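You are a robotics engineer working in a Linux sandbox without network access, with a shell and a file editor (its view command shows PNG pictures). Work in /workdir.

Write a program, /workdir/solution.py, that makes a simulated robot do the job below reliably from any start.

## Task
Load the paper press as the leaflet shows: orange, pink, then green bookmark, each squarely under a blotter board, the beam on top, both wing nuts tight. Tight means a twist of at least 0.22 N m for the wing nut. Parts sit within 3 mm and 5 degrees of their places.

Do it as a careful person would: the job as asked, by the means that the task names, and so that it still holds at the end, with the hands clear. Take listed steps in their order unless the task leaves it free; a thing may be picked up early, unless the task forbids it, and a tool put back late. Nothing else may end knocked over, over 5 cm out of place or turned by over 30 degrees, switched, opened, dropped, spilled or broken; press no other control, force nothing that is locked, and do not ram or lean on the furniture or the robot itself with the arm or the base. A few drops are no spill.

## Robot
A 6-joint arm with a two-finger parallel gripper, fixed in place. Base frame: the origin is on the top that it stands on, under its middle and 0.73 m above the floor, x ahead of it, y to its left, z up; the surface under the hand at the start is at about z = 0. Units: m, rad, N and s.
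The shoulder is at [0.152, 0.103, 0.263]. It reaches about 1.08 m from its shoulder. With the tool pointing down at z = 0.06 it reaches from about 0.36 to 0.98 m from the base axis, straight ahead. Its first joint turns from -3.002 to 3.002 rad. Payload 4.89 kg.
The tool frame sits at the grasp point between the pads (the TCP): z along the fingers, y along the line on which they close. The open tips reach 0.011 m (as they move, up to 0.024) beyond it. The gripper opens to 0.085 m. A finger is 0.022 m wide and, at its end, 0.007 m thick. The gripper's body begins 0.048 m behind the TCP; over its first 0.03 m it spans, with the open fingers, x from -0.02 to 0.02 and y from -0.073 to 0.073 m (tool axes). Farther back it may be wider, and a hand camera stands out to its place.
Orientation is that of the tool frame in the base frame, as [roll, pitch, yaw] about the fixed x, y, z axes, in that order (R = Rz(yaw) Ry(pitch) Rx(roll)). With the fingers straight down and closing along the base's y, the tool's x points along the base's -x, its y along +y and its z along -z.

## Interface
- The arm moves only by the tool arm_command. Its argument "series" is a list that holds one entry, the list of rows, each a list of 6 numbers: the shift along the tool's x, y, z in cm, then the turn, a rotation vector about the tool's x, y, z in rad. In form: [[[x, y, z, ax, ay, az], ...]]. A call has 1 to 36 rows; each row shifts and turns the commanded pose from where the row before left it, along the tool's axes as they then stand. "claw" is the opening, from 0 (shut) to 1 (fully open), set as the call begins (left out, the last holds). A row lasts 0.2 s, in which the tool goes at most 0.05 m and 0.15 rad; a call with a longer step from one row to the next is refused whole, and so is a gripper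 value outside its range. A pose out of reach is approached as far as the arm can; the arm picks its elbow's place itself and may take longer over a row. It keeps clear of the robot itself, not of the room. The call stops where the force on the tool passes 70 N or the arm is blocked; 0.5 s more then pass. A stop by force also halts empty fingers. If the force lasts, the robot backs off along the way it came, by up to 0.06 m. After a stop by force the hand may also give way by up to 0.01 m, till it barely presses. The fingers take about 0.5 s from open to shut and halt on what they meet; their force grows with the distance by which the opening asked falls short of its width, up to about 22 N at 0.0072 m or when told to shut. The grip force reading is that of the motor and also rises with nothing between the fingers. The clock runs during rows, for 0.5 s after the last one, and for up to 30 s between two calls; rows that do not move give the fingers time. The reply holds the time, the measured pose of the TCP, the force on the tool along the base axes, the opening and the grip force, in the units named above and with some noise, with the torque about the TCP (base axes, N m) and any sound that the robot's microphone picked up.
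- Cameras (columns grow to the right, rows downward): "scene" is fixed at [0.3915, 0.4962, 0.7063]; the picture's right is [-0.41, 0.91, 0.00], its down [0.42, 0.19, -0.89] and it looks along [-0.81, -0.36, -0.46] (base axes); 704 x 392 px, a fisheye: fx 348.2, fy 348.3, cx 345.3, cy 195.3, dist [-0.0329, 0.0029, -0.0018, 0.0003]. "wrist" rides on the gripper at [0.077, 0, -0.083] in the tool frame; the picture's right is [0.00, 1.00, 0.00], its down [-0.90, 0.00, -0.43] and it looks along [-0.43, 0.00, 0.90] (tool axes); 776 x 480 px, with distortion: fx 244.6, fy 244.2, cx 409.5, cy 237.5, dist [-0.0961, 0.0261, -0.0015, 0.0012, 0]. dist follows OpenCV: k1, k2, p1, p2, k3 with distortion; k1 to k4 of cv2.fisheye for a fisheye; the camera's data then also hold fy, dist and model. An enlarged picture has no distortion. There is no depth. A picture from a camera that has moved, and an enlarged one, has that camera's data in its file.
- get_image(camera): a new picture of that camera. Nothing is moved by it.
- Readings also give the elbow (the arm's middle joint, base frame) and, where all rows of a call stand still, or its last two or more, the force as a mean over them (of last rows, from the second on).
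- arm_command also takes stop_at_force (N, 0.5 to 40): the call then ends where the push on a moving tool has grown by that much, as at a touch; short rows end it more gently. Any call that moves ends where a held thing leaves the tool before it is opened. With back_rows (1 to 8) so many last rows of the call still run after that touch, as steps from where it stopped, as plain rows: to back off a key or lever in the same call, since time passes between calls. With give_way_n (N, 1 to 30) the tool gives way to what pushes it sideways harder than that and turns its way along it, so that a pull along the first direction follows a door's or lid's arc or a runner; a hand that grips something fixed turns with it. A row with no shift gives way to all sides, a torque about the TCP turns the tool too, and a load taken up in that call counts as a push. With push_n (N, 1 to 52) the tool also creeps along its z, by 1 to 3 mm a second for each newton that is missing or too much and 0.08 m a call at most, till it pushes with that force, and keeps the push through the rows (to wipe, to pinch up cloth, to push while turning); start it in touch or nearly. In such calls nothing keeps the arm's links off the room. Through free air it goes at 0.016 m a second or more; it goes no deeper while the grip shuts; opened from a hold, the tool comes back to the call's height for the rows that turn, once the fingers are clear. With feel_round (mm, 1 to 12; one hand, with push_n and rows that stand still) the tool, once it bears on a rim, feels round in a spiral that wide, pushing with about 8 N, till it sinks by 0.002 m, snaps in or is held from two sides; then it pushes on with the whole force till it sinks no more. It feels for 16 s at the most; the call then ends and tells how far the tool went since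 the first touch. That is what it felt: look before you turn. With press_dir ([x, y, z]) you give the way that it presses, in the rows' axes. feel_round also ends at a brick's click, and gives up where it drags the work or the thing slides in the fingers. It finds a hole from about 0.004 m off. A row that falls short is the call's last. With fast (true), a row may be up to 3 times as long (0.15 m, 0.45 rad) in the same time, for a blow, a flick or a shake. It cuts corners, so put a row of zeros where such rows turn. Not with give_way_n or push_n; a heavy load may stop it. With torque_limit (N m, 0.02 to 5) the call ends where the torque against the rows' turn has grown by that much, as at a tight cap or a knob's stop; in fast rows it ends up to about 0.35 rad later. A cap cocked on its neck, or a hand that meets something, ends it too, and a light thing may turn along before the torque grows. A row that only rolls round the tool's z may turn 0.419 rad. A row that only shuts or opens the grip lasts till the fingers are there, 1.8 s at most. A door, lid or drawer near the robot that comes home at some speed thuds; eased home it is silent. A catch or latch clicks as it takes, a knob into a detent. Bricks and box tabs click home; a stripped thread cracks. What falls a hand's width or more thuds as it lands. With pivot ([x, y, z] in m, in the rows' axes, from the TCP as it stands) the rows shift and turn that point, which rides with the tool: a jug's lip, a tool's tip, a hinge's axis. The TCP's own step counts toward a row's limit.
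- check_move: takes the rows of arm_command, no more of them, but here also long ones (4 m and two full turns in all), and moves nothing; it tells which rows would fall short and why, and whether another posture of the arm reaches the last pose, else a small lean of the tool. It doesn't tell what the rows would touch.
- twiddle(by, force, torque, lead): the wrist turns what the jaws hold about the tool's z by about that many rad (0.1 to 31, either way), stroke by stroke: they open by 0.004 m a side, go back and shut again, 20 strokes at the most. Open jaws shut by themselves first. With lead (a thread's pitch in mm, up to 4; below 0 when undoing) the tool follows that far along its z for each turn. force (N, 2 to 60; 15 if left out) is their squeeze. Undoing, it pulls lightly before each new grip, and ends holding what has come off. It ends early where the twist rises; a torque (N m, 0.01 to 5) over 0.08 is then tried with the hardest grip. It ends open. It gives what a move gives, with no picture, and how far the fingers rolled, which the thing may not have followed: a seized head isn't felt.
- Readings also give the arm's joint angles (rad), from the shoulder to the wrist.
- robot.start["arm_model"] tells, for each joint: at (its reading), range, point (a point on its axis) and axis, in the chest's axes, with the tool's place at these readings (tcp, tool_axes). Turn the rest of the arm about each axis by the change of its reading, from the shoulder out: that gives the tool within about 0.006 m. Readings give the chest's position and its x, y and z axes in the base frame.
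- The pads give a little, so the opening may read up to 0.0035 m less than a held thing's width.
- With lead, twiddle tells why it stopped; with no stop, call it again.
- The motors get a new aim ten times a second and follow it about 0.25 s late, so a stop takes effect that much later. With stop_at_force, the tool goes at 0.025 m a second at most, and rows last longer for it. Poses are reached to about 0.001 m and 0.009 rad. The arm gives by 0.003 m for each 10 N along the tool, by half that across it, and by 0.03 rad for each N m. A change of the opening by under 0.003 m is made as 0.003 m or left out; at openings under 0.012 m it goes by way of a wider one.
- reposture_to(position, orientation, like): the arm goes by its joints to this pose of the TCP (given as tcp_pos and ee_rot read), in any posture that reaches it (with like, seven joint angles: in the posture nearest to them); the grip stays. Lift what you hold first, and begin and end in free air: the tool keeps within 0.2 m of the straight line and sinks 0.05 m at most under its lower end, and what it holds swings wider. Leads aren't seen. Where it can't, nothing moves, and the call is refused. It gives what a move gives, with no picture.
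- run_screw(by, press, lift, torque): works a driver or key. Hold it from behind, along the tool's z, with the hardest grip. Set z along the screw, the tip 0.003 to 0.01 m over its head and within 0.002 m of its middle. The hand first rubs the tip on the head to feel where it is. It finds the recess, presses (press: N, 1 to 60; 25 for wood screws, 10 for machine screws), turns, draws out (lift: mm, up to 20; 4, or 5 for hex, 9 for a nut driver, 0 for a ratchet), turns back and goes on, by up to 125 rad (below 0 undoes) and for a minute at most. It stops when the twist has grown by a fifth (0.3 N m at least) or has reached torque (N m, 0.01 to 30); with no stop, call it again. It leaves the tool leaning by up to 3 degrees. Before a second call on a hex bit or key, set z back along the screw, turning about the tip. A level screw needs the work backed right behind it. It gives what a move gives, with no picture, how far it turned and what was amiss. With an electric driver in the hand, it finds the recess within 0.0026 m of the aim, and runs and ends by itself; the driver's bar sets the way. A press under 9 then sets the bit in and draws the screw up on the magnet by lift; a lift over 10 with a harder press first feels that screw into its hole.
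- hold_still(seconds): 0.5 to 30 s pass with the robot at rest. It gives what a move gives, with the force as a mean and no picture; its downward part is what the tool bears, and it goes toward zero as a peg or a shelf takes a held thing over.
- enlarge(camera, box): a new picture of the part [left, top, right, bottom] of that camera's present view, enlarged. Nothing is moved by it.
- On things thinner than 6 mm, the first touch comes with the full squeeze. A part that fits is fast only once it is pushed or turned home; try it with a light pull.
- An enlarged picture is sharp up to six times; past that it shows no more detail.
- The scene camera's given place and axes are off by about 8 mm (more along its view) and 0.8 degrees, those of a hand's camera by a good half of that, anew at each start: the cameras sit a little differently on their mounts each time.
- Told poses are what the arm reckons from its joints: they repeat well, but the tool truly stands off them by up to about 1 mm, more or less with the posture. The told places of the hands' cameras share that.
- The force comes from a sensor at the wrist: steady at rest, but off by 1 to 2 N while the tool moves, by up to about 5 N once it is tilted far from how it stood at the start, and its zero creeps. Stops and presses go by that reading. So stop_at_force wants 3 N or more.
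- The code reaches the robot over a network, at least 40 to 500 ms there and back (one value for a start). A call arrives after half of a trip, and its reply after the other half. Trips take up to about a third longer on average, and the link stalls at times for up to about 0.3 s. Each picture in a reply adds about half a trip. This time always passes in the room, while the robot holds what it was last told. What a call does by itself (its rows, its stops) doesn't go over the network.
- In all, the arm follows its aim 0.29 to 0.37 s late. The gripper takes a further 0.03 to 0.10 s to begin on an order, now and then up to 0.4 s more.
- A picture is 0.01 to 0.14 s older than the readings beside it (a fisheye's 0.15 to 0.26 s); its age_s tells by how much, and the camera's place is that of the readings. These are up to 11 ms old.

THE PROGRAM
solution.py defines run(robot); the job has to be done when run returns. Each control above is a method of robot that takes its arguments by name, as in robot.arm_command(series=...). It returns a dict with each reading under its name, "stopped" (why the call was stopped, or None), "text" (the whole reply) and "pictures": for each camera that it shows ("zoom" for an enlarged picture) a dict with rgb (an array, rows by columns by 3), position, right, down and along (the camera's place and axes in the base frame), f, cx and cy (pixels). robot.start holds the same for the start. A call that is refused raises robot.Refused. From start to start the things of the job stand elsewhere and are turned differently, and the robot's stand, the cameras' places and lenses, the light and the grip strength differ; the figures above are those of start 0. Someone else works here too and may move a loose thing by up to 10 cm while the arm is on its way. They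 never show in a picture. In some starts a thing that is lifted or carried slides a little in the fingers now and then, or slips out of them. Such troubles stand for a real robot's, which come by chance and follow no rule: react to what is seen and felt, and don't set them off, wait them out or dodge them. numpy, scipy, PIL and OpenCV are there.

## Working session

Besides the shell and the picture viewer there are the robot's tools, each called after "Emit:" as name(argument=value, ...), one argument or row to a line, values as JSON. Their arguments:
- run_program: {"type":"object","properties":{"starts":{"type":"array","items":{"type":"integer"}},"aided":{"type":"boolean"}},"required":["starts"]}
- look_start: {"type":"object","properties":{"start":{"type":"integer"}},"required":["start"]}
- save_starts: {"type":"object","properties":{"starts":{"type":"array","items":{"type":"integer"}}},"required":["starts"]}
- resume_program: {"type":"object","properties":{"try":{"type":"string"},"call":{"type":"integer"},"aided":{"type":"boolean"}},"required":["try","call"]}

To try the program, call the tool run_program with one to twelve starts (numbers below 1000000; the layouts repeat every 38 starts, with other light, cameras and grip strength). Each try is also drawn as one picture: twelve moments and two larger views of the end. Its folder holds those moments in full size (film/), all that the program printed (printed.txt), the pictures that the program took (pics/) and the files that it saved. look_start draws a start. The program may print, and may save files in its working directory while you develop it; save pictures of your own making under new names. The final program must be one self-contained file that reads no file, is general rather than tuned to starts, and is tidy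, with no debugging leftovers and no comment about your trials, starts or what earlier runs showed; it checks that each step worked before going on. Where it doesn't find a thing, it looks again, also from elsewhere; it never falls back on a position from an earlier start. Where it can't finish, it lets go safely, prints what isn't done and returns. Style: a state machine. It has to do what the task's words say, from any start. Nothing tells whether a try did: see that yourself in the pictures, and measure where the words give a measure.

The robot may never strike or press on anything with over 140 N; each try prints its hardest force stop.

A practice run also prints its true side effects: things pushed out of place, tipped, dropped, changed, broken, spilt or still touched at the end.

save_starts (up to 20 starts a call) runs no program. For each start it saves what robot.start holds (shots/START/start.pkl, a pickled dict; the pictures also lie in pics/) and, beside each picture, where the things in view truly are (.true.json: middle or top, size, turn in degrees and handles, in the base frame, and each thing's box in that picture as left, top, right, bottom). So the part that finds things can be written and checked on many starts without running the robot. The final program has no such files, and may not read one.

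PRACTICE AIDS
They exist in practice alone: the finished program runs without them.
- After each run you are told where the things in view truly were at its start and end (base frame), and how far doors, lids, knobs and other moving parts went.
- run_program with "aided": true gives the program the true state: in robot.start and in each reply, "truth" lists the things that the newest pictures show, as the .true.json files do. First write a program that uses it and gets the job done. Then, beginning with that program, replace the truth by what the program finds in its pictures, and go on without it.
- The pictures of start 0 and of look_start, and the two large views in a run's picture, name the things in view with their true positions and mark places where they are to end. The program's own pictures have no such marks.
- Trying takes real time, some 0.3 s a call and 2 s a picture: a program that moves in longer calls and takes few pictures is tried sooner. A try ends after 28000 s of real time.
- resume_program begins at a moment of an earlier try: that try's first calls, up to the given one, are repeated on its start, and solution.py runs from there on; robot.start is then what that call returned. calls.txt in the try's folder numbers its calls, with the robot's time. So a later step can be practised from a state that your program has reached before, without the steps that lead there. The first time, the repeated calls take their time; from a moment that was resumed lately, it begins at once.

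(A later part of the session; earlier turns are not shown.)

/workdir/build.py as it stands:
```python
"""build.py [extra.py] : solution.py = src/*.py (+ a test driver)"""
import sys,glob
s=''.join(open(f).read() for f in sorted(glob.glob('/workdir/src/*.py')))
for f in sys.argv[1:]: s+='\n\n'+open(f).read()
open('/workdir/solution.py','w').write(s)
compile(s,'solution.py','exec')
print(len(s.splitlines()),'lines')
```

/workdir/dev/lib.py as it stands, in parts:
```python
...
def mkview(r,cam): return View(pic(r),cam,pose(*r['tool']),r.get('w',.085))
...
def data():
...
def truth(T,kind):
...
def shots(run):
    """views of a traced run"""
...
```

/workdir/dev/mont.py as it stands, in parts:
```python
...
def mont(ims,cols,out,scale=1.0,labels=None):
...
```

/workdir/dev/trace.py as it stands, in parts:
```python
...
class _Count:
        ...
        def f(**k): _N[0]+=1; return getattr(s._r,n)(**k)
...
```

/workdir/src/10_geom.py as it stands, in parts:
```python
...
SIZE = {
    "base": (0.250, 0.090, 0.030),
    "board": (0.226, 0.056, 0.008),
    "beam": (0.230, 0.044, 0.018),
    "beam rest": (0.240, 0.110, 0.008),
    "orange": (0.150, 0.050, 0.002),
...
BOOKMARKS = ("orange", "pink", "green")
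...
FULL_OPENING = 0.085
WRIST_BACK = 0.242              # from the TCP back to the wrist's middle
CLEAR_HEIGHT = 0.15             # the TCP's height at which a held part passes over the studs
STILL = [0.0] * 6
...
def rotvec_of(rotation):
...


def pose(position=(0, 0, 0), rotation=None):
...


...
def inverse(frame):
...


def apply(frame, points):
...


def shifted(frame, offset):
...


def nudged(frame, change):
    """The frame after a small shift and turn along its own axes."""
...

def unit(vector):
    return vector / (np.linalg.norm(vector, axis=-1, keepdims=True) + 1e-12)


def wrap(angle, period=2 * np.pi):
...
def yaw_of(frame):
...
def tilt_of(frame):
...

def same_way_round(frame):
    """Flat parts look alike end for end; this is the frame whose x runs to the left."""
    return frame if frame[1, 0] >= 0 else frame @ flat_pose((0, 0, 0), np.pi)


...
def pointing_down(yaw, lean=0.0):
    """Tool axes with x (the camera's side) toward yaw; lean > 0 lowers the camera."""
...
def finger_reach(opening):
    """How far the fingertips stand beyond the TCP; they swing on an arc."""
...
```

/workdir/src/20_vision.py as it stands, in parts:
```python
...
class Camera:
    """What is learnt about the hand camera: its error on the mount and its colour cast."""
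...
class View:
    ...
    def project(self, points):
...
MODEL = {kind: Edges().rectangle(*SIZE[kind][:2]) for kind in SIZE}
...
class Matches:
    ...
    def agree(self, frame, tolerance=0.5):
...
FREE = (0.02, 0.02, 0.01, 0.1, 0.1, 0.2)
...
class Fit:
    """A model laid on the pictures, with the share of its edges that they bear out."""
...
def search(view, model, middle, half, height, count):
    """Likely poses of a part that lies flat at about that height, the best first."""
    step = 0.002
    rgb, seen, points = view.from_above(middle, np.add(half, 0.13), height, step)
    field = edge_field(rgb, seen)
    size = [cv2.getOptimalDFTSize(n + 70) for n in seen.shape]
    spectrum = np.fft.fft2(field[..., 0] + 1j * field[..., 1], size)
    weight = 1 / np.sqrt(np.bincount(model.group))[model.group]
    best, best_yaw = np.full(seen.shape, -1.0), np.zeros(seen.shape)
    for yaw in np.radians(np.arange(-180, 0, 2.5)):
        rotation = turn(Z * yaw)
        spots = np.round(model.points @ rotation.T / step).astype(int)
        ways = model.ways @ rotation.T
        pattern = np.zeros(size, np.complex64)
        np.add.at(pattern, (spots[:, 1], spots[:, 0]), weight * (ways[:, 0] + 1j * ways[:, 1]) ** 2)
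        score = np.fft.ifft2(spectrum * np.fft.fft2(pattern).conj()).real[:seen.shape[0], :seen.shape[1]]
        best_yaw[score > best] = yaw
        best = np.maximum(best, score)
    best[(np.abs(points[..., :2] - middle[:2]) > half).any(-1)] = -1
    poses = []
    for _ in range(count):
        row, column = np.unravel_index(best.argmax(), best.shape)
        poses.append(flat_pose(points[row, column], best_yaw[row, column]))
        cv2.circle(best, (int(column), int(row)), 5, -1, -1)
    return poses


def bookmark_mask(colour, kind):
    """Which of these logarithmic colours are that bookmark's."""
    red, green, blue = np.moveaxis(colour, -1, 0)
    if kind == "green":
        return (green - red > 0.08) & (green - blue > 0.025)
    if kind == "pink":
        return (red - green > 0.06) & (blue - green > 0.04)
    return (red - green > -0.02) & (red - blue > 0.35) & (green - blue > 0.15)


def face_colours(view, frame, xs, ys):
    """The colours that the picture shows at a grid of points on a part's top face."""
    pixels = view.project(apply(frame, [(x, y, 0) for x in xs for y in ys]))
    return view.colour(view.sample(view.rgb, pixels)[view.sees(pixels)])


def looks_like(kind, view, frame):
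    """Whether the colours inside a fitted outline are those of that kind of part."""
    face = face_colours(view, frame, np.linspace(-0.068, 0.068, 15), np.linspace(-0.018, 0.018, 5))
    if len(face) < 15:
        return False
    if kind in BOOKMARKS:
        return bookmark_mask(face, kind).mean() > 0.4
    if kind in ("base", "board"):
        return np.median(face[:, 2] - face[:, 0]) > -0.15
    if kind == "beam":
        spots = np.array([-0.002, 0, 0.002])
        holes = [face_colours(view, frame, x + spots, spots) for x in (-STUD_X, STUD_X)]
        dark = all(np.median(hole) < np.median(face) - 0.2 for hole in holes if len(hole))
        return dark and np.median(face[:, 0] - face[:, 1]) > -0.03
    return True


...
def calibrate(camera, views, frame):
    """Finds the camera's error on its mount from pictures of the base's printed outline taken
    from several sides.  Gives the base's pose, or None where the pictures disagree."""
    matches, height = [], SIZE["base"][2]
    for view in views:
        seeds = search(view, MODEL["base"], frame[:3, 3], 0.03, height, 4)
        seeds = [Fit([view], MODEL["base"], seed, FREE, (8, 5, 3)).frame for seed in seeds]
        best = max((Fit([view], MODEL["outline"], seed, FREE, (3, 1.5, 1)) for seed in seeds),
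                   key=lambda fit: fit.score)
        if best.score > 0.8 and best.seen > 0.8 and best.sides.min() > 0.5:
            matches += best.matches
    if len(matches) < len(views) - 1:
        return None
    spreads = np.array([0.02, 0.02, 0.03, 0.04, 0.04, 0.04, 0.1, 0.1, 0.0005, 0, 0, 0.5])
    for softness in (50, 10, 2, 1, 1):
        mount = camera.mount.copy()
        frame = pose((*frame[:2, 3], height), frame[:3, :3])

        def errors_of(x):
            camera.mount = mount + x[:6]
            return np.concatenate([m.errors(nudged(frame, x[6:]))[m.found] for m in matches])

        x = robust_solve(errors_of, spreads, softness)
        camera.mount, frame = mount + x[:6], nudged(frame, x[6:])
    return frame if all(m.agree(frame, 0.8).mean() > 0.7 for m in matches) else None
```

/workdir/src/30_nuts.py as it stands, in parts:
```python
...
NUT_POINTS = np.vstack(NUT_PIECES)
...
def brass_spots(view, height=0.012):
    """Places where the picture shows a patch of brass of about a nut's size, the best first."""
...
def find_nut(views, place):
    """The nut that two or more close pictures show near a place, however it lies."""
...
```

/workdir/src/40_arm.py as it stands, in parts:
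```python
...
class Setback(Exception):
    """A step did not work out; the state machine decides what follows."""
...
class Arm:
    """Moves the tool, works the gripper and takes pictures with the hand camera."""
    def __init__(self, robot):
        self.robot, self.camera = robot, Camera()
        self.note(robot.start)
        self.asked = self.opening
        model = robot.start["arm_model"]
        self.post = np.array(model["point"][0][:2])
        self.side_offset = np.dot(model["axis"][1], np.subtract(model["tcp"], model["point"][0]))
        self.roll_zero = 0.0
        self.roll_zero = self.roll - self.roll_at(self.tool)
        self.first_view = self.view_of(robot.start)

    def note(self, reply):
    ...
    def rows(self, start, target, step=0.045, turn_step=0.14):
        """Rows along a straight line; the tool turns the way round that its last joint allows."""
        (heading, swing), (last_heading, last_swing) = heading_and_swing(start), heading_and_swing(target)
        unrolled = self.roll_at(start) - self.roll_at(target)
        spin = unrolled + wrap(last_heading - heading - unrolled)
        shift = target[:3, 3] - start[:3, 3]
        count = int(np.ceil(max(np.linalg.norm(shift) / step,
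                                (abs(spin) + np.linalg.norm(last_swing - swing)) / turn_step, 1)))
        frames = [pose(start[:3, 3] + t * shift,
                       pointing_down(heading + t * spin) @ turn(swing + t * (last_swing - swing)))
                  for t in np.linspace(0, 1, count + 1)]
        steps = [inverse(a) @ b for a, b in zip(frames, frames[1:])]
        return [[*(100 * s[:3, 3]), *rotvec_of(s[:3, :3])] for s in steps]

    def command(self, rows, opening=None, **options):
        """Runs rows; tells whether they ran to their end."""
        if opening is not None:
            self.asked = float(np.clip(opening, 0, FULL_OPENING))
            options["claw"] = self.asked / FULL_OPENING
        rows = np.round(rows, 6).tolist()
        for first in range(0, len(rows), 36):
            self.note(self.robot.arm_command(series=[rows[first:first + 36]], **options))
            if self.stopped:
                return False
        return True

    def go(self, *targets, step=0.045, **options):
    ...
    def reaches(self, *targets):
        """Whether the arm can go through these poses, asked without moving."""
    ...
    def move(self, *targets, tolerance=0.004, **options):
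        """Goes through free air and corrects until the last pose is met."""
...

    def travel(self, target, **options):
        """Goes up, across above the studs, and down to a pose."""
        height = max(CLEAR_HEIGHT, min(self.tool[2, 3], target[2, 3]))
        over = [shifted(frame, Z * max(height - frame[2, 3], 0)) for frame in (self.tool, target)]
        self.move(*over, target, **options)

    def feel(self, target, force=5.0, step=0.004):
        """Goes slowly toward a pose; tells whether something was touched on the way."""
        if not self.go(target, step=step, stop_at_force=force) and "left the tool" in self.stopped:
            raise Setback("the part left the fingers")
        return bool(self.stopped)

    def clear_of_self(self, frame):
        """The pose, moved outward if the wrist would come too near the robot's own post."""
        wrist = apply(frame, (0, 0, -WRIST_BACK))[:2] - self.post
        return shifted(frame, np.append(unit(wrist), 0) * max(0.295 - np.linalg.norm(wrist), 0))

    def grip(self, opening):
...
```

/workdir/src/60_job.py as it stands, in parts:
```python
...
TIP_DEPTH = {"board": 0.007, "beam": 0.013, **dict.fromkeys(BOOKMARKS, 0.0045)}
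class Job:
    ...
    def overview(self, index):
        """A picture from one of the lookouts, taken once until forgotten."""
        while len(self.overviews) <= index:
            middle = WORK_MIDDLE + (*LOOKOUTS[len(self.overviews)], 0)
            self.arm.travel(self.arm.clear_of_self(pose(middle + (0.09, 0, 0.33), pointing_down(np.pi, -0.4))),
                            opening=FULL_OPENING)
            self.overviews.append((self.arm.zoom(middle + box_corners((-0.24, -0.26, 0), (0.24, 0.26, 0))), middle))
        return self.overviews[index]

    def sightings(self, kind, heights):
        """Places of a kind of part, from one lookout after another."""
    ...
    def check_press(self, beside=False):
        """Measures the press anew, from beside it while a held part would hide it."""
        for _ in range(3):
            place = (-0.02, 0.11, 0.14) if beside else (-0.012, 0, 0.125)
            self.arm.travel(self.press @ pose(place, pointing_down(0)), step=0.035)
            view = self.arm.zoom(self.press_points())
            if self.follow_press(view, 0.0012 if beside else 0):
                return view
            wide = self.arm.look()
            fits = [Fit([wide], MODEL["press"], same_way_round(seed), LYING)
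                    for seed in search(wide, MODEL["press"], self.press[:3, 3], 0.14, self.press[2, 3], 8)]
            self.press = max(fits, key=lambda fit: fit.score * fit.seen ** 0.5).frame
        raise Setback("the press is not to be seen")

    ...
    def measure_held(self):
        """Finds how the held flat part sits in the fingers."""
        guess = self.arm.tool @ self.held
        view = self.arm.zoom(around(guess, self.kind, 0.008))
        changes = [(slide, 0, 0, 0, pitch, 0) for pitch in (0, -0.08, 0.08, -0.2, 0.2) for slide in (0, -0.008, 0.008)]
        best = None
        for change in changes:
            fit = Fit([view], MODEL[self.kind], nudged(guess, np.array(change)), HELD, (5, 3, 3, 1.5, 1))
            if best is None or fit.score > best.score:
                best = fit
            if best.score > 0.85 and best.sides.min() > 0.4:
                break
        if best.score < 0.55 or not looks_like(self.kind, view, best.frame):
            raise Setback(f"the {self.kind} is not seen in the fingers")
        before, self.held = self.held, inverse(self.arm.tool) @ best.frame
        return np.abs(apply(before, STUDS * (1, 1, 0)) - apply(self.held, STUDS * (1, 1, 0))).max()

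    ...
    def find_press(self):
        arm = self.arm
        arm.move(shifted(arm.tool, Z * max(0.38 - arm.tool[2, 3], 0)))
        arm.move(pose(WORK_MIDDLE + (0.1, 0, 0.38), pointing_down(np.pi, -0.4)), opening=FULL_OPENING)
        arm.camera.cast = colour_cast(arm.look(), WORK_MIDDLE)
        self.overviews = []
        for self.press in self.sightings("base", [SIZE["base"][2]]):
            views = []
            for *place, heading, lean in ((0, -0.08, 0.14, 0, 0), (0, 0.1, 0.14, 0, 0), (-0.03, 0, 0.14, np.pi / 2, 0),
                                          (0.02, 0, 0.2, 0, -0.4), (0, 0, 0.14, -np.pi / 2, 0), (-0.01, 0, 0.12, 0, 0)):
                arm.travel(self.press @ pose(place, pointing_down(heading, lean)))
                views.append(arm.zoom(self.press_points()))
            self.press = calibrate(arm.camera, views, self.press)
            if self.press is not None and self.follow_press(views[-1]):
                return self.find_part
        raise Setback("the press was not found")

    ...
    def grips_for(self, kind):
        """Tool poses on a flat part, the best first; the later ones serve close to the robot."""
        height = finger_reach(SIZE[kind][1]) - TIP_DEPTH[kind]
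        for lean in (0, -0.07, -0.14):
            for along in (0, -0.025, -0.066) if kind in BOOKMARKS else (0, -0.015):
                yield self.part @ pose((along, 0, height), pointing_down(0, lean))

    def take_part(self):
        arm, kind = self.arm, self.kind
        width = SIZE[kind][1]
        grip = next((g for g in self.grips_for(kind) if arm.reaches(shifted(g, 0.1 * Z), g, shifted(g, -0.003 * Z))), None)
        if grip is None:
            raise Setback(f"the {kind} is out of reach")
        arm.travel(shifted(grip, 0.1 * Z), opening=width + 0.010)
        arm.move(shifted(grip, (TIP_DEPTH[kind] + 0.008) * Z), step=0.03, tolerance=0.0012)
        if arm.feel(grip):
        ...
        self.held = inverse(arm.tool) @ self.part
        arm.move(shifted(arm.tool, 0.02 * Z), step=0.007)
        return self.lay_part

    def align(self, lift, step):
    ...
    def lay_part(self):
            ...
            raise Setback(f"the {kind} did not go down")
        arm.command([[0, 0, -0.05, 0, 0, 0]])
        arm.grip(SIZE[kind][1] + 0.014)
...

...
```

```bash
cd /workdir && python - <<'E'
def sub(p,*pairs):
    s=open(p).read()
    for a,b in pairs:
        assert a in s,a
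        s=s.replace(a,b)
    open(p,'w').write(s)
sub('src/10_geom.py',('''def same_way_round(frame):
    """Flat parts look alike end for end; this is the frame whose x runs to the left."""
    return frame if frame[1, 0] >= 0 else''','''def same_way_round(frame, way=Y):
    """The parts look alike end for end; this is the frame whose x runs nearer to that way."""
    return frame if frame[:3, 0] @ way >= 0 else'''))
sub('src/20_vision.py',('np.arange(-180, 0, 2.5)','np.arange(0, 180, 2.5)'),
('''Fit([view], MODEL["base"], seed, FREE, (8, 5, 3)).frame for seed in seeds]''','''Fit([view], MODEL["base"], same_way_round(seed, frame[:3, 0]), FREE, (8, 5, 3)).frame
                 for seed in seeds]'''))
sub('src/40_arm.py',('''    def clear_of_self(self, frame):
        """The pose, moved outward if the wrist would come too near the robot's own post."""
        wrist = apply(frame, (0, 0, -WRIST_BACK))[:2] - self.post
        return shifted(frame, np.append(unit(wrist), 0) * max(0.295 - np.linalg.norm(wrist), 0))
''','''    def within_reach(self, frame):
        """The pose, moved in or out where the wrist would be too far from the post or too near."""
        wrist = apply(frame, (0, 0, -WRIST_BACK)) - (*self.post, self.shoulder_height)
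        radius = np.linalg.norm(wrist[:2])
        farthest = 0.1 + np.sqrt(0.79 ** 2 - wrist[2] ** 2)
        return shifted(frame, unit(wrist * (1, 1, 0)) * (np.clip(radius, 0.295, farthest) - radius))
'''),('''        self.side_offset =''','''        self.shoulder_height = robot.start["chest position"][2]
        self.side_offset ='''))
sub('src/60_job.py',('clear_of_self','within_reach'),
('''        for self.press in self.sightings("base", [SIZE["base"][2]]):
''','''        for self.press in self.sightings("base", [SIZE["base"][2]]):
            self.press[2, 3] = SIZE["base"][2]
'''),
('''the later ones serve close to the robot."""
        height = finger_reach(SIZE[kind][1]) - TIP_DEPTH[kind]
        for lean in (0, -0.07, -0.14):
            for along in (0, -0.025, -0.066) if kind in BOOKMARKS else (0, -0.015):
                yield self.part @ pose((along, 0, height), pointing_down(0, lean))''','''the later ones serve at the ends of the arm's reach."""
        height = finger_reach(SIZE[kind][1]) - TIP_DEPTH[kind]
        easier = np.sign(self.part[:2, 0] @ self.part[:2, 3]) * (1 if np.linalg.norm(self.part[:2, 3]) < 0.6 else -1)
        for lean in (0, 0.07, 0.14):
            for along in (0, 0.025, 0.066) if kind in BOOKMARKS else (0, 0.02, 0.035):
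                yield self.part @ pose((easier * along, 0, height), pointing_down(0, easier * lean))'''),
('''        grip = next((g for g in self.grips_for(kind) if arm.reaches(shifted(g, 0.1 * Z), g, shifted(g, -0.003 * Z))), None)
''','''        grip = next((g for g in self.grips_for(kind)
                     if arm.reaches(arm.within_reach(shifted(g, 0.1 * Z)), shifted(g, 0.04 * Z), shifted(g, -0.003 * Z))), None)
'''),
('''        arm.travel(shifted(grip, 0.1 * Z), opening=width + 0.010)
        arm.move(shifted(grip, (TIP''','''        arm.travel(arm.within_reach(shifted(grip, 0.1 * Z)), opening=width + 0.010)
        arm.move(shifted(grip, 0.04 * Z), shifted(grip, (TIP'''),
('''        arm.move(shifted(arm.tool, 0.02 * Z), step=0.007)
''','''        arm.move(shifted(arm.tool, 0.02 * Z), step=0.007)
        arm.move(shifted(arm.tool, 0.02 * Z), arm.within_reach(shifted(arm.tool, 0.09 * Z)), step=0.025)
'''))
sub('src/40_arm.py',('''        over = [shifted(frame, Z * max(height - frame[2, 3], 0)) for frame in (self.tool, target)]
''','''        over = [self.within_reach(shifted(frame, Z * (height - frame[2, 3])))
                for frame in (self.tool, target) if frame[2, 3] < height - 0.005]
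'''))
E
cat > dev/sub.py <<'E'
def sub(p,*pairs):
    p='/workdir/'+p; s=open(p).read()
    for a,b in pairs:
        assert a in s,'MISSING: '+a
        s=s.replace(a,b)
    open(p,'w').write(s)
def between(p,a,b,new):
    """replace from marker a up to (not incl.) marker b"""
    p='/workdir/'+p; s=open(p).read(); i=s.index(a); j=s.index(b,i) if b else len(s)
    open(p,'w').write(s[:i]+new+s[j:])
E
python build.py dev/trace.py
```

```text
1047 lines
```

Emit:
run_program(
  starts=[0,11],
  aided=true,
)

```text
start 0: the program ran to its end; ended at 81 s after 52 calls; force stops 0; side effects: none; picture: runs/014_start0/film.png
truly, at the start (base frame, m): press base middle [0.251, -0.547, 0.046], turned -87.0 degrees; orange bookmark middle [0.302, -0.271, 0.017], turned -78.0 degrees; blotter board middle [0.208, -0.827, 0.02], turned -88.0 degrees; pink bookmark middle [0.383, -0.254, 0.017], turned -78.0 degrees; blotter board middle [0.289, -0.825, 0.02], turned -88.0 degrees; green bookmark middle [0.222, -0.288, 0.017], turned -78.0 degrees; blotter board middle [0.371, -0.822, 0.02], turned -88.0 degrees; press beam middle [0.416, -0.512, 0.017], turned -85.0 degrees; wing nut middle [0.352, -0.668, 0.009], turned -85.0 degrees; wing nut middle [0.09, -0.628, 0.009], turned -162.0 degrees; press leaflet middle [0.57, -0.558, 0.133], turned -91.0 degrees; bookmark rest middle [0.302, -0.271, 0.008], turned -78.0 degrees; beam rest middle [0.386, -0.514, 0.008], turned -85.0 degrees
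truly, at the end (base frame, m): press base middle [0.251, -0.547, 0.046], turned -87.0 degrees; orange bookmark middle [0.252, -0.547, 0.031], turned -87.0 degrees; blotter board middle [0.207, -0.827, 0.02], turned -88.0 degrees; pink bookmark middle [0.383, -0.254, 0.017], turned -78.0 degrees; blotter board middle [0.155, -0.632, 0.008], turned -98.0 degrees; green bookmark middle [0.222, -0.288, 0.017], turned -78.0 degrees; blotter board middle [0.371, -0.822, 0.02], turned -88.0 degrees; press beam middle [0.416, -0.512, 0.017], turned -85.0 degrees; wing nut middle [0.352, -0.668, 0.009], turned -85.0 degrees; wing nut middle [0.09, -0.628, 0.009], turned -162.0 degrees; beam rest middle [0.386, -0.514, 0.008], turned -85.0 degrees; blotter rest middle [0.289, -0.825, 0.008], turned -88.0 degrees; bookmark rest middle [0.302, -0.271, 0.008], turned -78.0 degrees; press leaflet middle [0.57, -0.558, 0.133], turned -91.0 degrees
orange [-0.2 -0.5 -0.5] 0.08 1.0
rt
    self.check_press(beside=True)
    ~~~~~~~~~~~~~~~~^^^^^^^^^^^^^
  File "solution.py", line 1025, in g
    try: r=f(*a,**k)
           ~^^^^^^^^
  File "solution.py", line 845, in check_press
    self.arm.travel(self.press @ pose(place, pointing_down(0)), step=0.035)
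    ~~~~~~~~~~~~~~~^^^^^^^^^^^^^^^^^^^^^^^^^^^^^^^^^^^^^^^^^^^^^^^^^^^^^^^^
  File "solution.py", line 745, in travel
    self.move(*over, target, **options)
    ~~~~~~~~~^^^^^^^^^^^^^^^^^^^^^^^^^^
  File "solution.py", line 733, in move
    raise Setback(f"a move was stopped: {self.stopped}")
<run_path>.Setback: a move was stopped: stopped in row 9: the held thing left the tool; the commanded pose is now the measured one

start 11: the program ran to its end; ended at 60 s after 34 calls; force stops 0; side effects: press orange is still touched; picture: runs/014_start11/film.png
truly, at the start (base frame, m): press base middle [0.256, -0.44, 0.046], turned -89.0 degrees; orange bookmark middle [0.294, -0.173, 0.017], turned -95.0 degrees; blotter board middle [0.219, -0.728, 0.02], turned -86.0 degrees; pink bookmark middle [0.376, -0.181, 0.017], turned -95.0 degrees; blotter board middle [0.301, -0.722, 0.02], turned -86.0 degrees; green bookmark middle [0.212, -0.166, 0.017], turned -95.0 degrees; blotter board middle [0.383, -0.716, 0.02], turned -86.0 degrees; press beam middle [0.419, -0.428, 0.017], turned -87.0 degrees; wing nut middle [0.135, -0.447, 0.009], turned 53.0 degrees; wing nut middle [0.07, -0.492, 0.009], turned -33.0 degrees; beam rest middle [0.389, -0.429, 0.008], turned -87.0 degrees; bookmark rest middle [0.294, -0.173, 0.008], turned -95.0 degrees
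truly, at the end (base frame, m): press base middle [0.256, -0.44, 0.046], turned -89.0 degrees; orange bookmark middle [0.144, -0.46, 0.153], turned -89.0 degrees; blotter board middle [0.219, -0.728, 0.02], turned -86.0 degrees; pink bookmark middle [0.376, -0.181, 0.017], turned -95.0 degrees; blotter board middle [0.301, -0.722, 0.02], turned -86.0 degrees; green bookmark middle [0.212, -0.166, 0.017], turned -95.0 degrees; blotter board middle [0.383, -0.716, 0.02], turned -86.0 degrees; press beam middle [0.419, -0.428, 0.017], turned -87.0 degrees; wing nut middle [0.135, -0.447, 0.009], turned 53.0 degrees; wing nut middle [0.07, -0.492, 0.009], turned -33.0 degrees; beam rest middle [0.389, -0.429, 0.008], turned -87.0 degrees; blotter rest middle [0.301, -0.722, 0.008], turned -86.0 degrees; bookmark rest middle [0.294, -0.173, 0.008], turned -95.0 degrees; press leaflet middle [0.562, -0.434, 0.133], turned -90.0 degrees
Traceback (most recent call last):
  File "solution.py", line 1045, in run
    try: _run(_Count(robot))
         ~~~~^^^^^^^^^^^^^^^
  File "solution.py", line 992, in run
    state = state()
  File "solution.py", line 1025, in g
    try: r=f(*a,**k)
           ~^^^^^^^^
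  File "solution.py", line 960, in lay_part
    self.measure_held()
    ~~~~~~~~~~~~~~~~~^^
  File "solution.py", line 1025, in g
    try: r=f(*a,**k)
           ~^^^^^^^^
  File "solution.py", line 889, in measure_held
    raise Setback(f"the {self.kind} is not seen in the fingers")
<run_path>.Setback: the orange is not seen in the fingers
```

```bash
cd /workdir && sed -n '22,200p' runs/014_start0/log.txt | sed 's/mean force.*//' | grep -v "^Trace\|^  File\|^    [a-z~^ ]*[a-z~^]" | cut -c1-220; echo; sed -n '22,60p' runs/014_start11/log.txt | sed 's/mean force.*//' | grep  "#\|<" | cut -c1-220; python - <<'E'
exec(open('dev/lib.py').read())
A=shots('014_start0');B=shots('014_start11')
mont([v.rgb for v in A[10:14]]+[v.rgb for v in B[-2:]],2,'pics/m.png',.8)
E
```

```text
  < calibrate (251.4 -546.9 29.6|0.0 0.0 92.6)  (2.3s)
  < follow_press True (251.6 -546.8 29.6|0.0 0.0 92.6) (0.0s)
  < find_press find_part  (4.1s)
> find_part
  < find_parts [(303.0 -271.6 19.5|0.0 0.0 102.0)]  (0.8s)
> inspect orange (303.0 -271.6 19.5|0.0 0.0 102.0)
      #18 t34.5 (305.0 -283.1 140.2|-0.4 -0.1 102.0) w66.0 g0.1 F[-0.4 -0.2 -0.2] Tz0.000 q6 0.14 
      #19 picture 9
  < inspect (302.2 -270.8 17.4|0.0 0.0 102.0)  (0.1s)
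  < find_part take_part  (0.9s)
> take_part
      #21 t36.4 (301.9 -270.9 134.0|0.4 0.2 102.0) w60.1 g0.1 F[-0.2 -0.4  0.1] Tz0.000 q6 0.15 
      #22 t38.2 (302.9 -271.1 46.0|-0.1 -0.2 102.0) w60.1 g0.0 F[-0.2  0.  -0.3] Tz0.000 q6 0.14 
      #23 t39.9 (301.5 -270.7 34.6|-0.1 -0.2 102.0) w60.1 g0.0 F[-0.4 -0.2 -0.3] Tz0.000 q6 0.14 
      #24 t41.5 (301.6 -270.7 34.5|-0.1 -0.2 102.0) w50.1 g8.5 F[-0.4  0.  -0.4] Tz-0.010 q6 0.14 
      #25 t43.0 (301.5 -270.5 54.2|-0.1 -0.2 102.0) w50.1 g8.2 F[ 0.  -0.3 -1.1] Tz0.000 q6 0.14 
      #26 t44.8 (302.4 -269.8 144.3|-0.1 -0.2 102.0) w50.1 g8.6 F[-0.2 -0.2 -1.1] Tz-0.010 q6 0.14 
  < take_part lay_part  (0.0s)
> lay_part
> check_press
      #27 t47.9 (142.6 -572.6 170.3|-0.1 0.1 92.7) w50.1 g8.5 F[-0.2  0.3 -1. ] Tz0.000 q6 -0.14 
      #28 picture 10
  < follow_press True (251.6 -546.8 29.6|0.0 0.0 92.6) (0.0s)
  < check_press View  (0.1s)
      #29 picture 11
  < measure_held 0.0007 (-0.6 -0.2 16.8|0.2 0.1 -0.0) (0.1s)
      #30 t50.4 (252.1 -546.0 129.7|-0.1 0.1 92.7) w50.1 g8.1 F[-0.4 -0.2 -0.1] Tz0.030 q6 0.06 
> align 0.0100 0.0150
      #31 t52.4 (251.7 -545.7 58.4|-0.2 -0.4 92.2) w50.1 g9.1 F[-0.1  0.2 -0.6] Tz0.030 q6 0.06 
      #32 t53.5 (251.1 -547.0 58.3|0.1 0.1 92.7) w50.1 g8.4 F[-0.2  0.1 -0.8] Tz0.000 q6 0.06 
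      #33 t54.6 (251.6 -545.7 58.5|-0.7 -0.3 92.6) w50.1 g8.5 F[-0.4  0.2 -0.7] Tz-0.010 q6 0.05 
      #34 t55.9 (251.7 -545.7 58.4|0.1 0.1 92.7) w50.1 g8.6 F[-0.2 -0.2 -0.4] Tz0.000 q6 0.06 
      #35 picture 12
  < measure_held 0.0005 (-0.3 -0.2 17.1|0.2 -0.1 0.0) (0.1s)
  < align None  (0.1s)
      #36 t57.6 (252.2 -546.7 51.2|-0.0 -0.0 92.7) w50.1 g8.4 F[ 0.4 -0.3  0.4] Tz-0.030 q6 0.06 stopped in row 4: the force on the tool changed by as much as was asked; the commanded pose now lies on the row's line, as 
      #37 t58.6 (252.1 -546.7 51.2|-0.0 -0.0 92.7) w50.1 g8.2 F[ 0.  -0.2  0. ] Tz-0.020 q6 0.06 
      #38 t60.1 (252.1 -546.7 51.2|-0.0 -0.0 92.7) w64.4 g0.0 F[-0.2 -0.1 -0.2] Tz-0.020 q6 0.06 
  < lay_part check_layer  (0.3s)
> check_layer
> check_press
      #39 t61.8 (251.7 -558.6 154.6|-0.0 -0.0 92.7) w64.4 g0.1 F[-0.4  0.4 -0.8] Tz-0.020 q6 0.05 
      #40 picture 13
  < follow_press True (251.5 -546.9 29.6|0.0 0.0 92.6) (0.0s)
  < check_press View  (0.1s)
  < check_layer find_part  (0.1s)
> find_part
  < find_parts [(290.1 -824.4 22.6|0.0 0.0 92.0) (372.0 -821.5 23.0|0.0 0.0 92.0) (208.3 -827.2 22.5|0.0 0.0 92.0)]  (1.9s)
> inspect board (290.1 -824.4 22.6|0.0 0.0 92.0)
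      #41 t66.6 (290.7 -837.0 140.4|0.2 -0.0 91.7) w72.4 g0.1 F[-0.3  0.  -0.6] Tz0.010 q6 0.08 
      #42 picture 14
  < inspect (289.2 -824.8 23.1|0.0 0.0 92.0)  (0.1s)
  < find_part take_part  (2.0s)
> take_part
      #44 t68.6 (289.4 -824.5 135.5|0.2 -0.0 92.2) w66.4 g0.2 F[-0.2  0.  -0.2] Tz0.010 q6 0.08 
      #45 t70.1 (289.2 -824.9 50.2|-0.4 0.2 92.2) w66.4 g0.0 F[-0.3  0.1 -0.3] Tz-0.010 q6 0.07 
      #46 t71.2 (289.4 -825.1 51.3|0.2 -0.0 91.7) w66.4 g0.1 F[-0.1  0.  -0.7] Tz0.020 q6 0.08 
      #47 t72.4 (289.2 -824.9 50.2|0.2 -0.0 92.2) w66.4 g0.1 F[-0.4  0.1 -0.3] Tz0.020 q6 0.07 
      #48 t74.2 (289.0 -824.8 35.8|0.2 -0.0 92.2) w66.4 g0.0 F[-0.4  0.3 -0.4] Tz0.020 q6 0.07 
      #49 t75.7 (288.9 -824.7 36.1|0.2 -0.0 92.2) w56.0 g21.7 F[-0.2  0.3 -0.1] Tz0.020 q6 0.07 
      #50 t77.2 (289.0 -824.8 56.2|0.2 -0.0 92.2) w56.0 g21.5 F[ 0.   0.3 -1.6] Tz0.000 q6 0.07 
      #51 t79.0 (288.8 -824.4 145.7|0.2 -0.0 92.2) w56.0 g21.3 F[-0.7  0.2 -1.1] Tz0.010 q6 0.07 
  < take_part lay_part  (0.0s)
> lay_part
> check_press
      #52 t81.3 (155.7 -593.2 166.7|-0.6 0.2 92.6) w0.0 g18.0 F[ 0.   0.  -0.4] Tz-0.010 q6 -0.11 stopped in row 9: the held thing left the tool; the commanded pose is now the measured one
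  ! check_press SETBACK a move was stopped: stopped in row 9: the held thing left the tool; the commanded pose is now the measured one
  ! lay_part SETBACK a move was stopped: stopped in row 9: the held thing left the tool; the commanded pose is now the measured one
<run_path>.Setback: a move was stopped: stopped in row 9: the held thing left the tool; the commanded pose is now the measured one


  < calibrate (254.7 -438.7 29.5|0.0 0.0 90.5)  (1.8s)
  < follow_press True (255.1 -438.7 29.5|0.0 0.0 90.6) (0.0s)
  < find_press find_part  (3.2s)
  < find_parts []  (0.7s)
      #18 t35.9 (329.6 -279.9 330.1|-35.7 0.2 -176.2) w85.3 g0.1 F[-0.4  0.6 -0.5] Tz0.020 q6 -0.92 
      #19 picture 9
  < find_parts [(292.9 -172.0 18.9|0.0 0.0 84.6)]  (1.0s)
      #20 t41.5 (292.4 -184.5 139.5|-0.3 0.3 84.4) w66.0 g0.0 F[0.  0.2 0. ] Tz0.010 q6 0.53 
      #21 picture 10
  < inspect (292.7 -172.3 17.2|0.0 0.0 84.7)  (0.1s)
  < find_part take_part  (1.8s)
      #23 t43.7 (296.7 -175.1 133.4|0.3 0.1 85.0) w60.1 g0.0 F[0.1 0.4 0.5] Tz0.000 q6 0.55 
      #24 t45.5 (293.4 -172.2 46.5|0.0 -0.4 84.4) w60.1 g0.0 F[0.4 0.6 0.2] Tz0.020 q6 0.55 
      #25 t46.8 (292.7 -172.7 45.6|-0.3 0.3 84.9) w60.1 g0.0 F[0.4 0.1 0.1] Tz0.000 q6 0.54 
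      #26 t48.0 (292.6 -172.5 46.7|0.3 0.1 84.9) w60.1 g0.0 F[ 0.   0.2 -0.2] Tz0.010 q6 0.54 
      #27 t49.2 (292.5 -172.6 45.5|0.0 -0.5 84.4) w60.1 g0.1 F[0.  0.4 0.1] Tz0.010 q6 0.54 
      #28 t50.8 (292.4 -172.4 33.7|-0.1 0.2 85.0) w60.1 g0.0 F[ 0.2 -0.1  0.1] Tz0.000 q6 0.54 
      #29 t52.5 (292.4 -172.4 33.8|-0.1 0.2 85.0) w49.9 g8.5 F[0.2 0.1 0.1] Tz0.000 q6 0.54 
      #30 t54.1 (292.3 -171.5 53.8|-0.1 0.2 85.0) w49.9 g8.9 F[ 0.7  0.5 -1.2] Tz-0.020 q6 0.54 
      #31 t55.9 (298.1 -175.4 144.0|-0.1 0.2 85.0) w49.9 g8.3 F[ 0.   0.5 -0.5] Tz-0.010 q6 0.56 
  < take_part lay_part  (0.0s)
      #32 t59.1 (144.0 -459.8 169.5|0.1 0.3 90.6) w49.9 g8.7 F[0.4 1.  0.1] Tz-0.010 q6 -0.12 
      #33 picture 11
  < follow_press True (255.1 -438.7 29.5|0.0 0.0 90.6) (0.0s)
  < check_press View  (0.1s)
      #34 picture 12
```

View /workdir/pics/m.png

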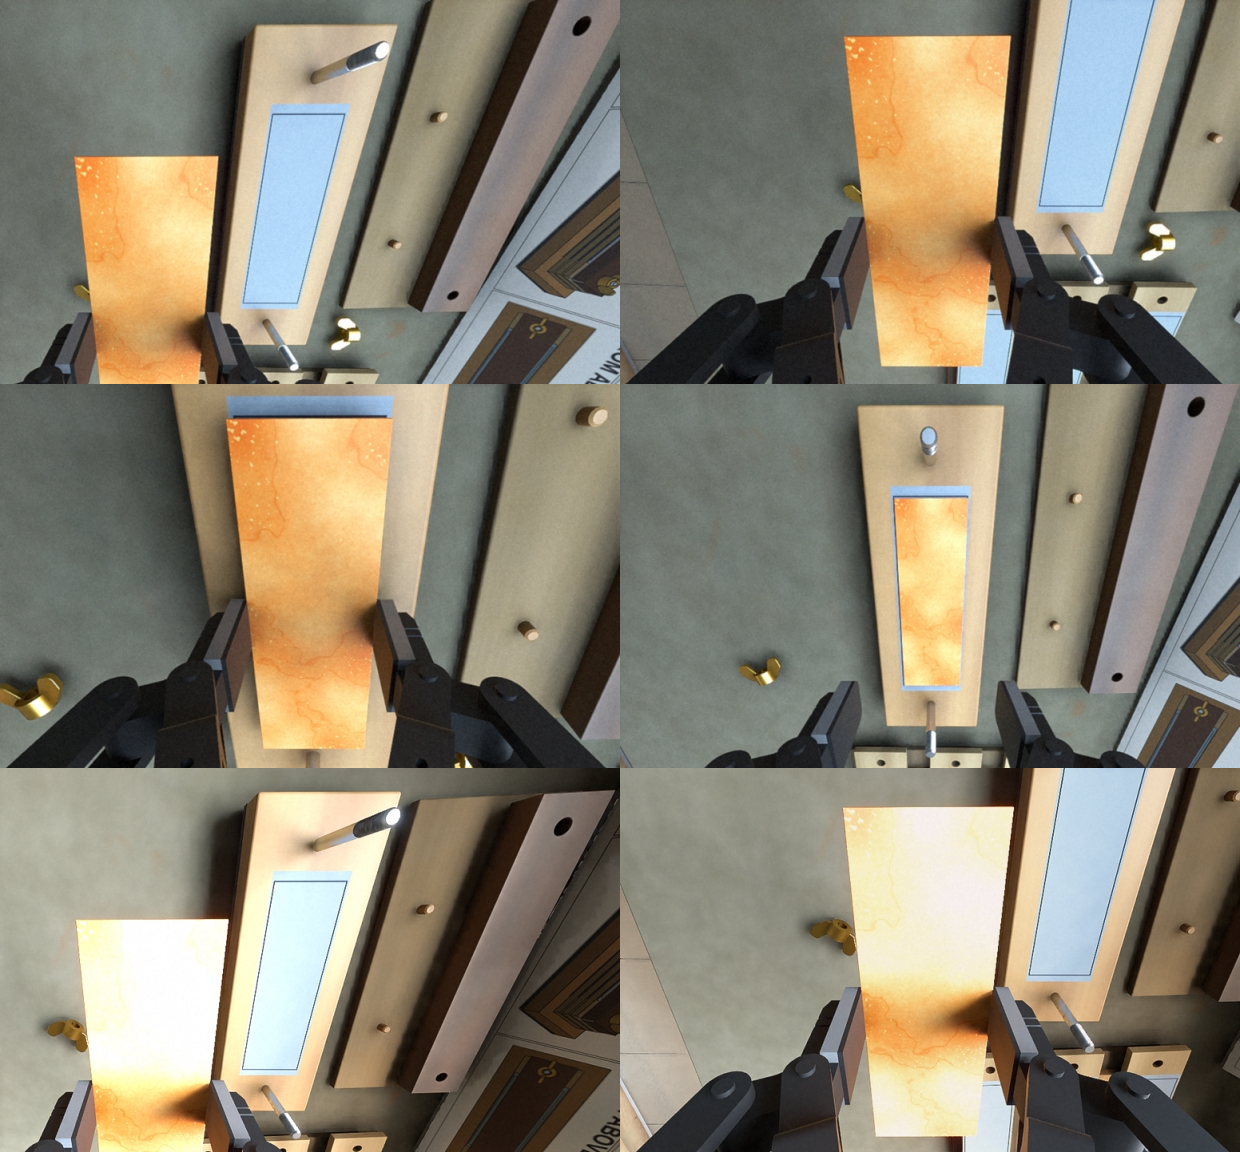

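```bash
cd /workdir && cat > dev/x_stick.py <<'E'
def run(robot):
    a=Arm(robot); np.set_printoptions(precision=2,suppress=True,linewidth=200)
    a.go(pose([*a.tool[:2,3],0.38],a.tool[:3,:3]),pose([.25,-.53,.3],pointing_down(np.pi/2)),pose([.25,-.53,.16],pointing_down(np.pi/2)))
    def e(T0):
        d=inverse(T0)@a.tool; return np.r_[d[:3,3]*1e3,rotvec_of(d[:3,:3])*1e3]
    T0=pose([.25,-.53,.16],pointing_down(np.pi/2))
    print('first',e(T0))
    for k in range(3): a.command([STILL]*2); print('still',e(T0))
    for ax,st in ((5,.002),(0,.03),(1,.03)):
        out=[]
        for sg in [1]*6+[-1]*8+[1]*2:
            r=[0.]*6; r[ax]=st*sg; a.command([r]); out.append(e(T0)[ax])
        print(ax,np.array(out))
    for step in (.04,.01,.002):
      for nz in (0,3):
        for sg in (1,-1):
            n=int(round(.04/step)); a.command([[0,0,sg*step*100,0,0,0]]*n+[STILL]*nz); print(step,nz,sg,e(shifted(T0,-Z*.04*(sg>0))))
E
python build.py dev/x_stick.py
```

```text
1011 lines
```

Emit:
run_program(
  starts=[5],
  aided=true,
)

```text
start 5: the program ran to its end; ended at 109 s after 64 calls; force stops 0; side effects: none; picture: runs/015_start5/film.png
truly, at the start (base frame, m): press base middle [0.245, -0.53, 0.046], turned -90.0 degrees; orange bookmark middle [0.292, -0.273, 0.017], turned -87.0 degrees; blotter board middle [0.224, -0.803, 0.02], turned -82.0 degrees; pink bookmark middle [0.374, -0.27, 0.017], turned -87.0 degrees; blotter board middle [0.305, -0.792, 0.02], turned -82.0 degrees; green bookmark middle [0.21, -0.277, 0.017], turned -87.0 degrees; blotter board middle [0.386, -0.781, 0.02], turned -82.0 degrees; press beam middle [0.415, -0.53, 0.017], turned -90.0 degrees; wing nut middle [0.316, -0.472, 0.009], turned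 -80.0 degrees; wing nut middle [0.159, -0.495, 0.009], turned 18.0 degrees
truly, at the end (base frame, m): press base middle [0.245, -0.53, 0.046], turned -90.0 degrees; orange bookmark middle [0.292, -0.273, 0.017], turned -87.0 degrees; blotter board middle [0.224, -0.803, 0.02], turned -82.0 degrees; pink bookmark middle [0.374, -0.27, 0.017], turned -87.0 degrees; blotter board middle [0.305, -0.792, 0.02], turned -82.0 degrees; green bookmark middle [0.21, -0.277, 0.017], turned -87.0 degrees; blotter board middle [0.386, -0.781, 0.02], turned -82.0 degrees; press beam middle [0.415, -0.53, 0.017], turned -90.0 degrees; wing nut middle [0.316, -0.472, 0.009], turned -80.0 degrees; wing nut middle [0.159, -0.495, 0.009], turned 18.0 degrees
first [ -219.9   -417.8   -218.6     -2.8     -0.37 -1536.2 ]
still [ -219.8   -418.    -218.4     -4.39     1.17 -1537.2 ]
still [ -219.8   -418.    -218.4     -4.39     1.17 -1537.2 ]
still [ -219.8   -418.    -218.4     -4.39     1.17 -1537.2 ]
5 [-1537.2 -1529.2 -1529.2 -1529.2 -1529.2 -1529.2 -1529.2 -1529.2 -1529.2 -1529.2 -1529.2 -1537.2 -1537.2 -1537.2 -1537.2 -1537.2]
0 [-219.8 -219.8 -219.3 -219.4 -220.2 -220.2 -220.2 -220.2 -219.4 -219.9 -219.9 -219.9 -219.9 -219.8 -219.9 -220. ]
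1 [-417.8 -417.8 -417.8 -417.8 -417.8 -417.8 -417.8 -417.8 -417.8 -417.6 -417.6 -417.6 -417.6 -418.2 -418.  -417.4]
0.04 0 1 [ -221.9   -417.6   -218.2     -3.62     1.97 -1537.2 ]
0.04 0 -1 [ -221.9   -417.5   -218.3     -1.27     1.22 -1537.2 ]
0.04 3 1 [ -221.9   -417.5   -218.      -3.62     1.97 -1537.2 ]
0.04 3 -1 [ -222.1   -417.6   -218.4     -2.03     0.43 -1537.2 ]
0.01 0 1 [ -221.8   -417.5   -217.8     -3.62     1.97 -1537.2 ]
0.01 0 -1 [ -221.4   -417.5   -218.5     -2.03     0.43 -1537.2 ]
0.01 3 1 [ -221.4   -417.7   -218.5     -3.62     1.97 -1537.2 ]
0.01 3 -1 [ -221.4   -417.6   -218.7     -3.62     1.97 -1537.2 ]
0.002 0 1 [ -221.4   -417.4   -218.3     -3.62     1.97 -1537.2 ]
0.002 0 -1 [ -221.5   -417.2   -217.6     -2.03     0.43 -1537.2 ]
0.002 3 1 [ -221.7   -417.8   -217.8     -3.62     1.97 -1537.2 ]
0.002 3 -1 [ -221.8   -417.6   -217.5     -3.62     1.97 -1537.2 ]
```

```bash
cd /workdir && python - <<'E'
exec(open('dev/sub.py').read())
sub('src/10_geom.py',('CLEAR_HEIGHT = 0.15 ','CLEAR_HEIGHT = 0.13 '),
('''def unit(vector):''','''def change_between(a, b):
    """The shift and turn along a's axes that lead to b."""
    step = inverse(a) @ b
    return np.concatenate([step[:3, 3], rotvec_of(step[:3, :3])])


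def unit(vector):'''))
sub('src/40_arm.py',('''        self.asked = self.opening
''','''        self.aim = self.tool
'''),
('''        steps = [inverse(a) @ b for a, b in zip(frames, frames[1:])]
        return [[*(100 * s[:3, 3]), *rotvec_of(s[:3, :3])] for s in steps]
''','''        return [change_between(a, b) for a, b in zip(frames, frames[1:])]
'''))
between('src/40_arm.py','    def command(','    def travel(','''    def path(self, targets, *limits):
        return [row for a, b in zip((self.aim, *targets), targets) for row in self.rows(a, b, *limits)]

    @staticmethod
    def series(rows):
        return [np.round(np.multiply(rows, (100, 100, 100, 1, 1, 1)), 6).tolist()]

    def command(self, rows, opening=None, **options):
        """Runs rows (in m and rad); tells whether they ran to their end."""
        if opening is not None:
            options["claw"] = float(np.clip(opening / FULL_OPENING, 0, 1))
        for first in range(0, len(rows), 36):
            part = rows[first:first + 36]
            self.note(self.robot.arm_command(series=self.series(part), **options))
            for row in part:
                self.aim = nudged(self.aim, row)
            # The joints settle in small steps, so small errors are only partly believed.
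            shift, twist = np.split(change_between(self.aim, self.tool), 2)
            self.aim = nudged(self.aim, [*shift * (0.7 if np.linalg.norm(shift) < 0.0015 else 1),
                                         *twist * (0.25 if np.linalg.norm(twist) < 0.014 else 1)])
            if self.stopped or "out of reach" in self.text:
                return False
        return True

    def go(self, *targets, step=0.045, **options):
        return self.command(self.path(targets, step) + [STILL], **options)

    def reaches(self, *targets):
        """Whether the arm can go through these poses, asked without moving."""
        return "fall short" not in self.robot.check_move(series=self.series(self.path(targets, 0.2, 0.4)))["text"]

    def is_at(self, target, tolerance):
        shift, twist = np.split(change_between(self.tool, target), 2)
        return np.linalg.norm(shift) < tolerance and np.linalg.norm(twist) < 0.007 + 3 * tolerance

    def move(self, *targets, tolerance=0.003, **options):
        """Goes through free air and corrects until the last pose is met."""
        for _ in range(4):
            if not self.go(*targets, **options) and self.stopped:
                raise Setback(self.stopped.split(";")[0])
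            targets = targets[-1:]
            if self.is_at(targets[0], tolerance):
                return
        if not self.is_at(targets[0], 0.004):
            raise Setback("a pose was not reached")

''')
sub('src/40_arm.py',('''        if not self.go(target, step=step, stop_at_force=force) and "left the tool" in self.stopped:
''','''        self.go(target, step=step, stop_at_force=force)
        if "left the tool" in self.text:
'''))
sub('src/60_job.py',('arm.move(shifted(arm.tool, Z * max(0.38 - arm.tool[2, 3], 0)))','arm.move(arm.within_reach(shifted(arm.tool, Z * max(0.35 - arm.tool[2, 3], 0))))'),
('[[0, 0, -0.05, 0, 0, 0]]','[(0, 0, -0.0005, 0, 0, 0)]'),
('(-0.02, 0.11, 0.14) if beside','(-0.012, 0.105, 0.11) if beside'),
('if best.score < 0.55 or not looks_like(self.kind, view, best.frame):','if best.score < 0.55:'))
between('src/20_vision.py','def bookmark_mask(','def face_colours(','''def bookmark_kind(colours):
    """The bookmark that most of these logarithmic colours speak for, or None."""
    red, green, blue = colours.T
    votes = {"green": (green - red > 0.08) & (green - blue > 0.025),
             "pink": (red - green > 0.06) & (blue - green > 0.04),
             "orange": (red - green > -0.02) & (red - blue > 0.35) & (green - blue > 0.15)}
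    kind = max(votes, key=lambda name: votes[name].sum())
    not_glaring = (colours.min(1) < np.log(205)).sum()
    return kind if votes[kind].sum() > max(0.4 * not_glaring, 3) else None


''')
sub('src/20_vision.py',('return bookmark_mask(face, kind).mean() > 0.4','return bookmark_kind(face) == kind'))
E
cat > dev/t_c.py <<'E'
exec(open('/workdir/dev/lib.py').read())
C=pickle.load(open('/workdir/dev/cal.pkl','rb'));ims=[];B=[]
for s,S in data():
    cam=Camera(); cam.mount,cam.cast,fr=C[s]; T=S[0][1]['truth']; off=(fr-truth(T,'base')[0])[:3,3]
    N=[t for t in T if t['name']=='wing nut']; V=[mkview(r,cam) for t,r in S if t=='nut']
    sp=brass_spots(mkview(S[1][1],cam)); print(s,'spots',[int(1000*min(np.linalg.norm(p[:2]-t['centre'][:2]) for t in N)) for p in sp])
    for i,t in enumerate(N):
        W=V[3*i:3*i+3]
        t0=time.time();f=find_nut(W,np.array(t['centre'])+[.004,-.003,0])
        if f is None: print('   FAIL',t); ims+=[w.rgb[:,148:628] for w in W]; continue
        c=apply(f.frame,[0,0,.011])
        print('   ',(c-t['centre']-off)*1e3,'tilt %.1f (%d) yaw %.1f roll %.1f low %.1f'%(np.degrees(tilt_of(f.frame)),t['tilt'],np.degrees(wrap(yaw_of(f.frame)-np.radians(t['yaw']),np.pi)),np.degrees(np.arcsin(f.frame[2,0])),apply(f.frame,NUT_POINTS)[:,2].min()*1e3),'sc %.2f ov %.2f'%(f.score,f.overlap),round(time.time()-t0,1))
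        for w,m in zip(W,f.matches):
            im=w.rgb.astype(np.uint8).copy()
            for p,a in zip(w.project(apply(f.frame,m.points)),m.agree(f.frame)): cv2.circle(im,tuple(np.round(p).astype(int)),3,(0,255,0) if a else (255,0,0),-1)
            ims.append(im[:,148:628])
mont(ims,9,'pics/m.png',.36)
E
python dev/t_c.py
```

```text
11 spots [1, 2, 276, 331, 30, 30, 293, 33]
    [ 0.13 -0.23 -0.4 ] tilt 91.5 (90) yaw -0.4 roll 0.6 low -0.6 sc 0.79 ov 0.88 2.9
    [-0.17  0.29 -0.72] tilt 90.8 (90) yaw -0.6 roll -1.8 low -1.0 sc 0.85 ov 0.90 2.7
12 spots [4, 330, 378, 3, 404, 361, 298, 344]
    [-0.45 -0.04 -0.61] tilt 91.8 (90) yaw 0.1 roll 0.4 low -0.5 sc 0.76 ov 0.88 2.7
    [0.71 0.29 0.69] tilt 1.8 (0) yaw 0.3 roll 0.1 low 0.2 sc 0.78 ov 0.76 2.4
14 spots [2, 165, 263, 2, 291, 180, 243, 249]
    [-0.9  -0.49 -0.12] tilt 89.8 (90) yaw 1.1 roll 0.7 low 7.4 sc 0.69 ov 0.78 2.6
    [-0.6   0.1   0.97] tilt 1.4 (0) yaw -0.1 roll -0.7 low 8.3 sc 0.71 ov 0.67 2.2
19 spots [1, 1, 96]
    [ 0.01 -0.23 -0.46] tilt 1.8 (0) yaw 0.2 roll 0.0 low -1.1 sc 0.69 ov 0.73 2.5
    [ 0.3   0.21 -0.44] tilt 88.2 (90) yaw -0.1 roll -20.6 low 6.9 sc 0.60 ov 0.70 2.9
2 spots [2, 2, 146, 177, 90, 118, 167, 80]
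    [-0.72 -0.15 -1.06] tilt 90.4 (90) yaw -0.2 roll -15.7 low -1.3 sc 0.69 ov 0.78 2.8
    [-0.12  0.18 -0.42] tilt 92.4 (90) yaw 0.1 roll -20.2 low -0.8 sc 0.78 ov 0.86 2.6
23 spots [0, 1, 31, 32]
    [-0.58  0.24 -0.65] tilt 90.7 (90) yaw 0.2 roll 20.1 low 7.5 sc 0.81 ov 0.88 2.8
    [ 0.03 -0.29 -0.78] tilt 87.6 (90) yaw -1.1 roll -1.6 low -1.1 sc 0.77 ov 0.85 2.7
25 spots [3, 3, 153, 101, 181, 126, 31, 32]
    [ 0.04  0.62 -0.7 ] tilt 93.8 (90) yaw -0.1 roll -21.6 low -1.8 sc 0.77 ov 0.86 2.8
    [-0.23 -0.62 -0.25] tilt 92.5 (90) yaw 0.4 roll 1.6 low 7.8 sc 0.76 ov 0.87 2.6
28 spots [1, 4, 33, 30]
    [-0.2   0.29 -0.34] tilt 90.8 (90) yaw -0.1 roll -0.1 low -0.5 sc 0.82 ov 0.89 2.6
   FAIL {'name': 'wing nut', 'centre': [0.313, -0.676, 0.008], 'size': [0.041, 0.018, 0.022], 'yaw': -120.0, 'tilt': 122, 'foot_top_z': [-0.006, 0.021]}
```

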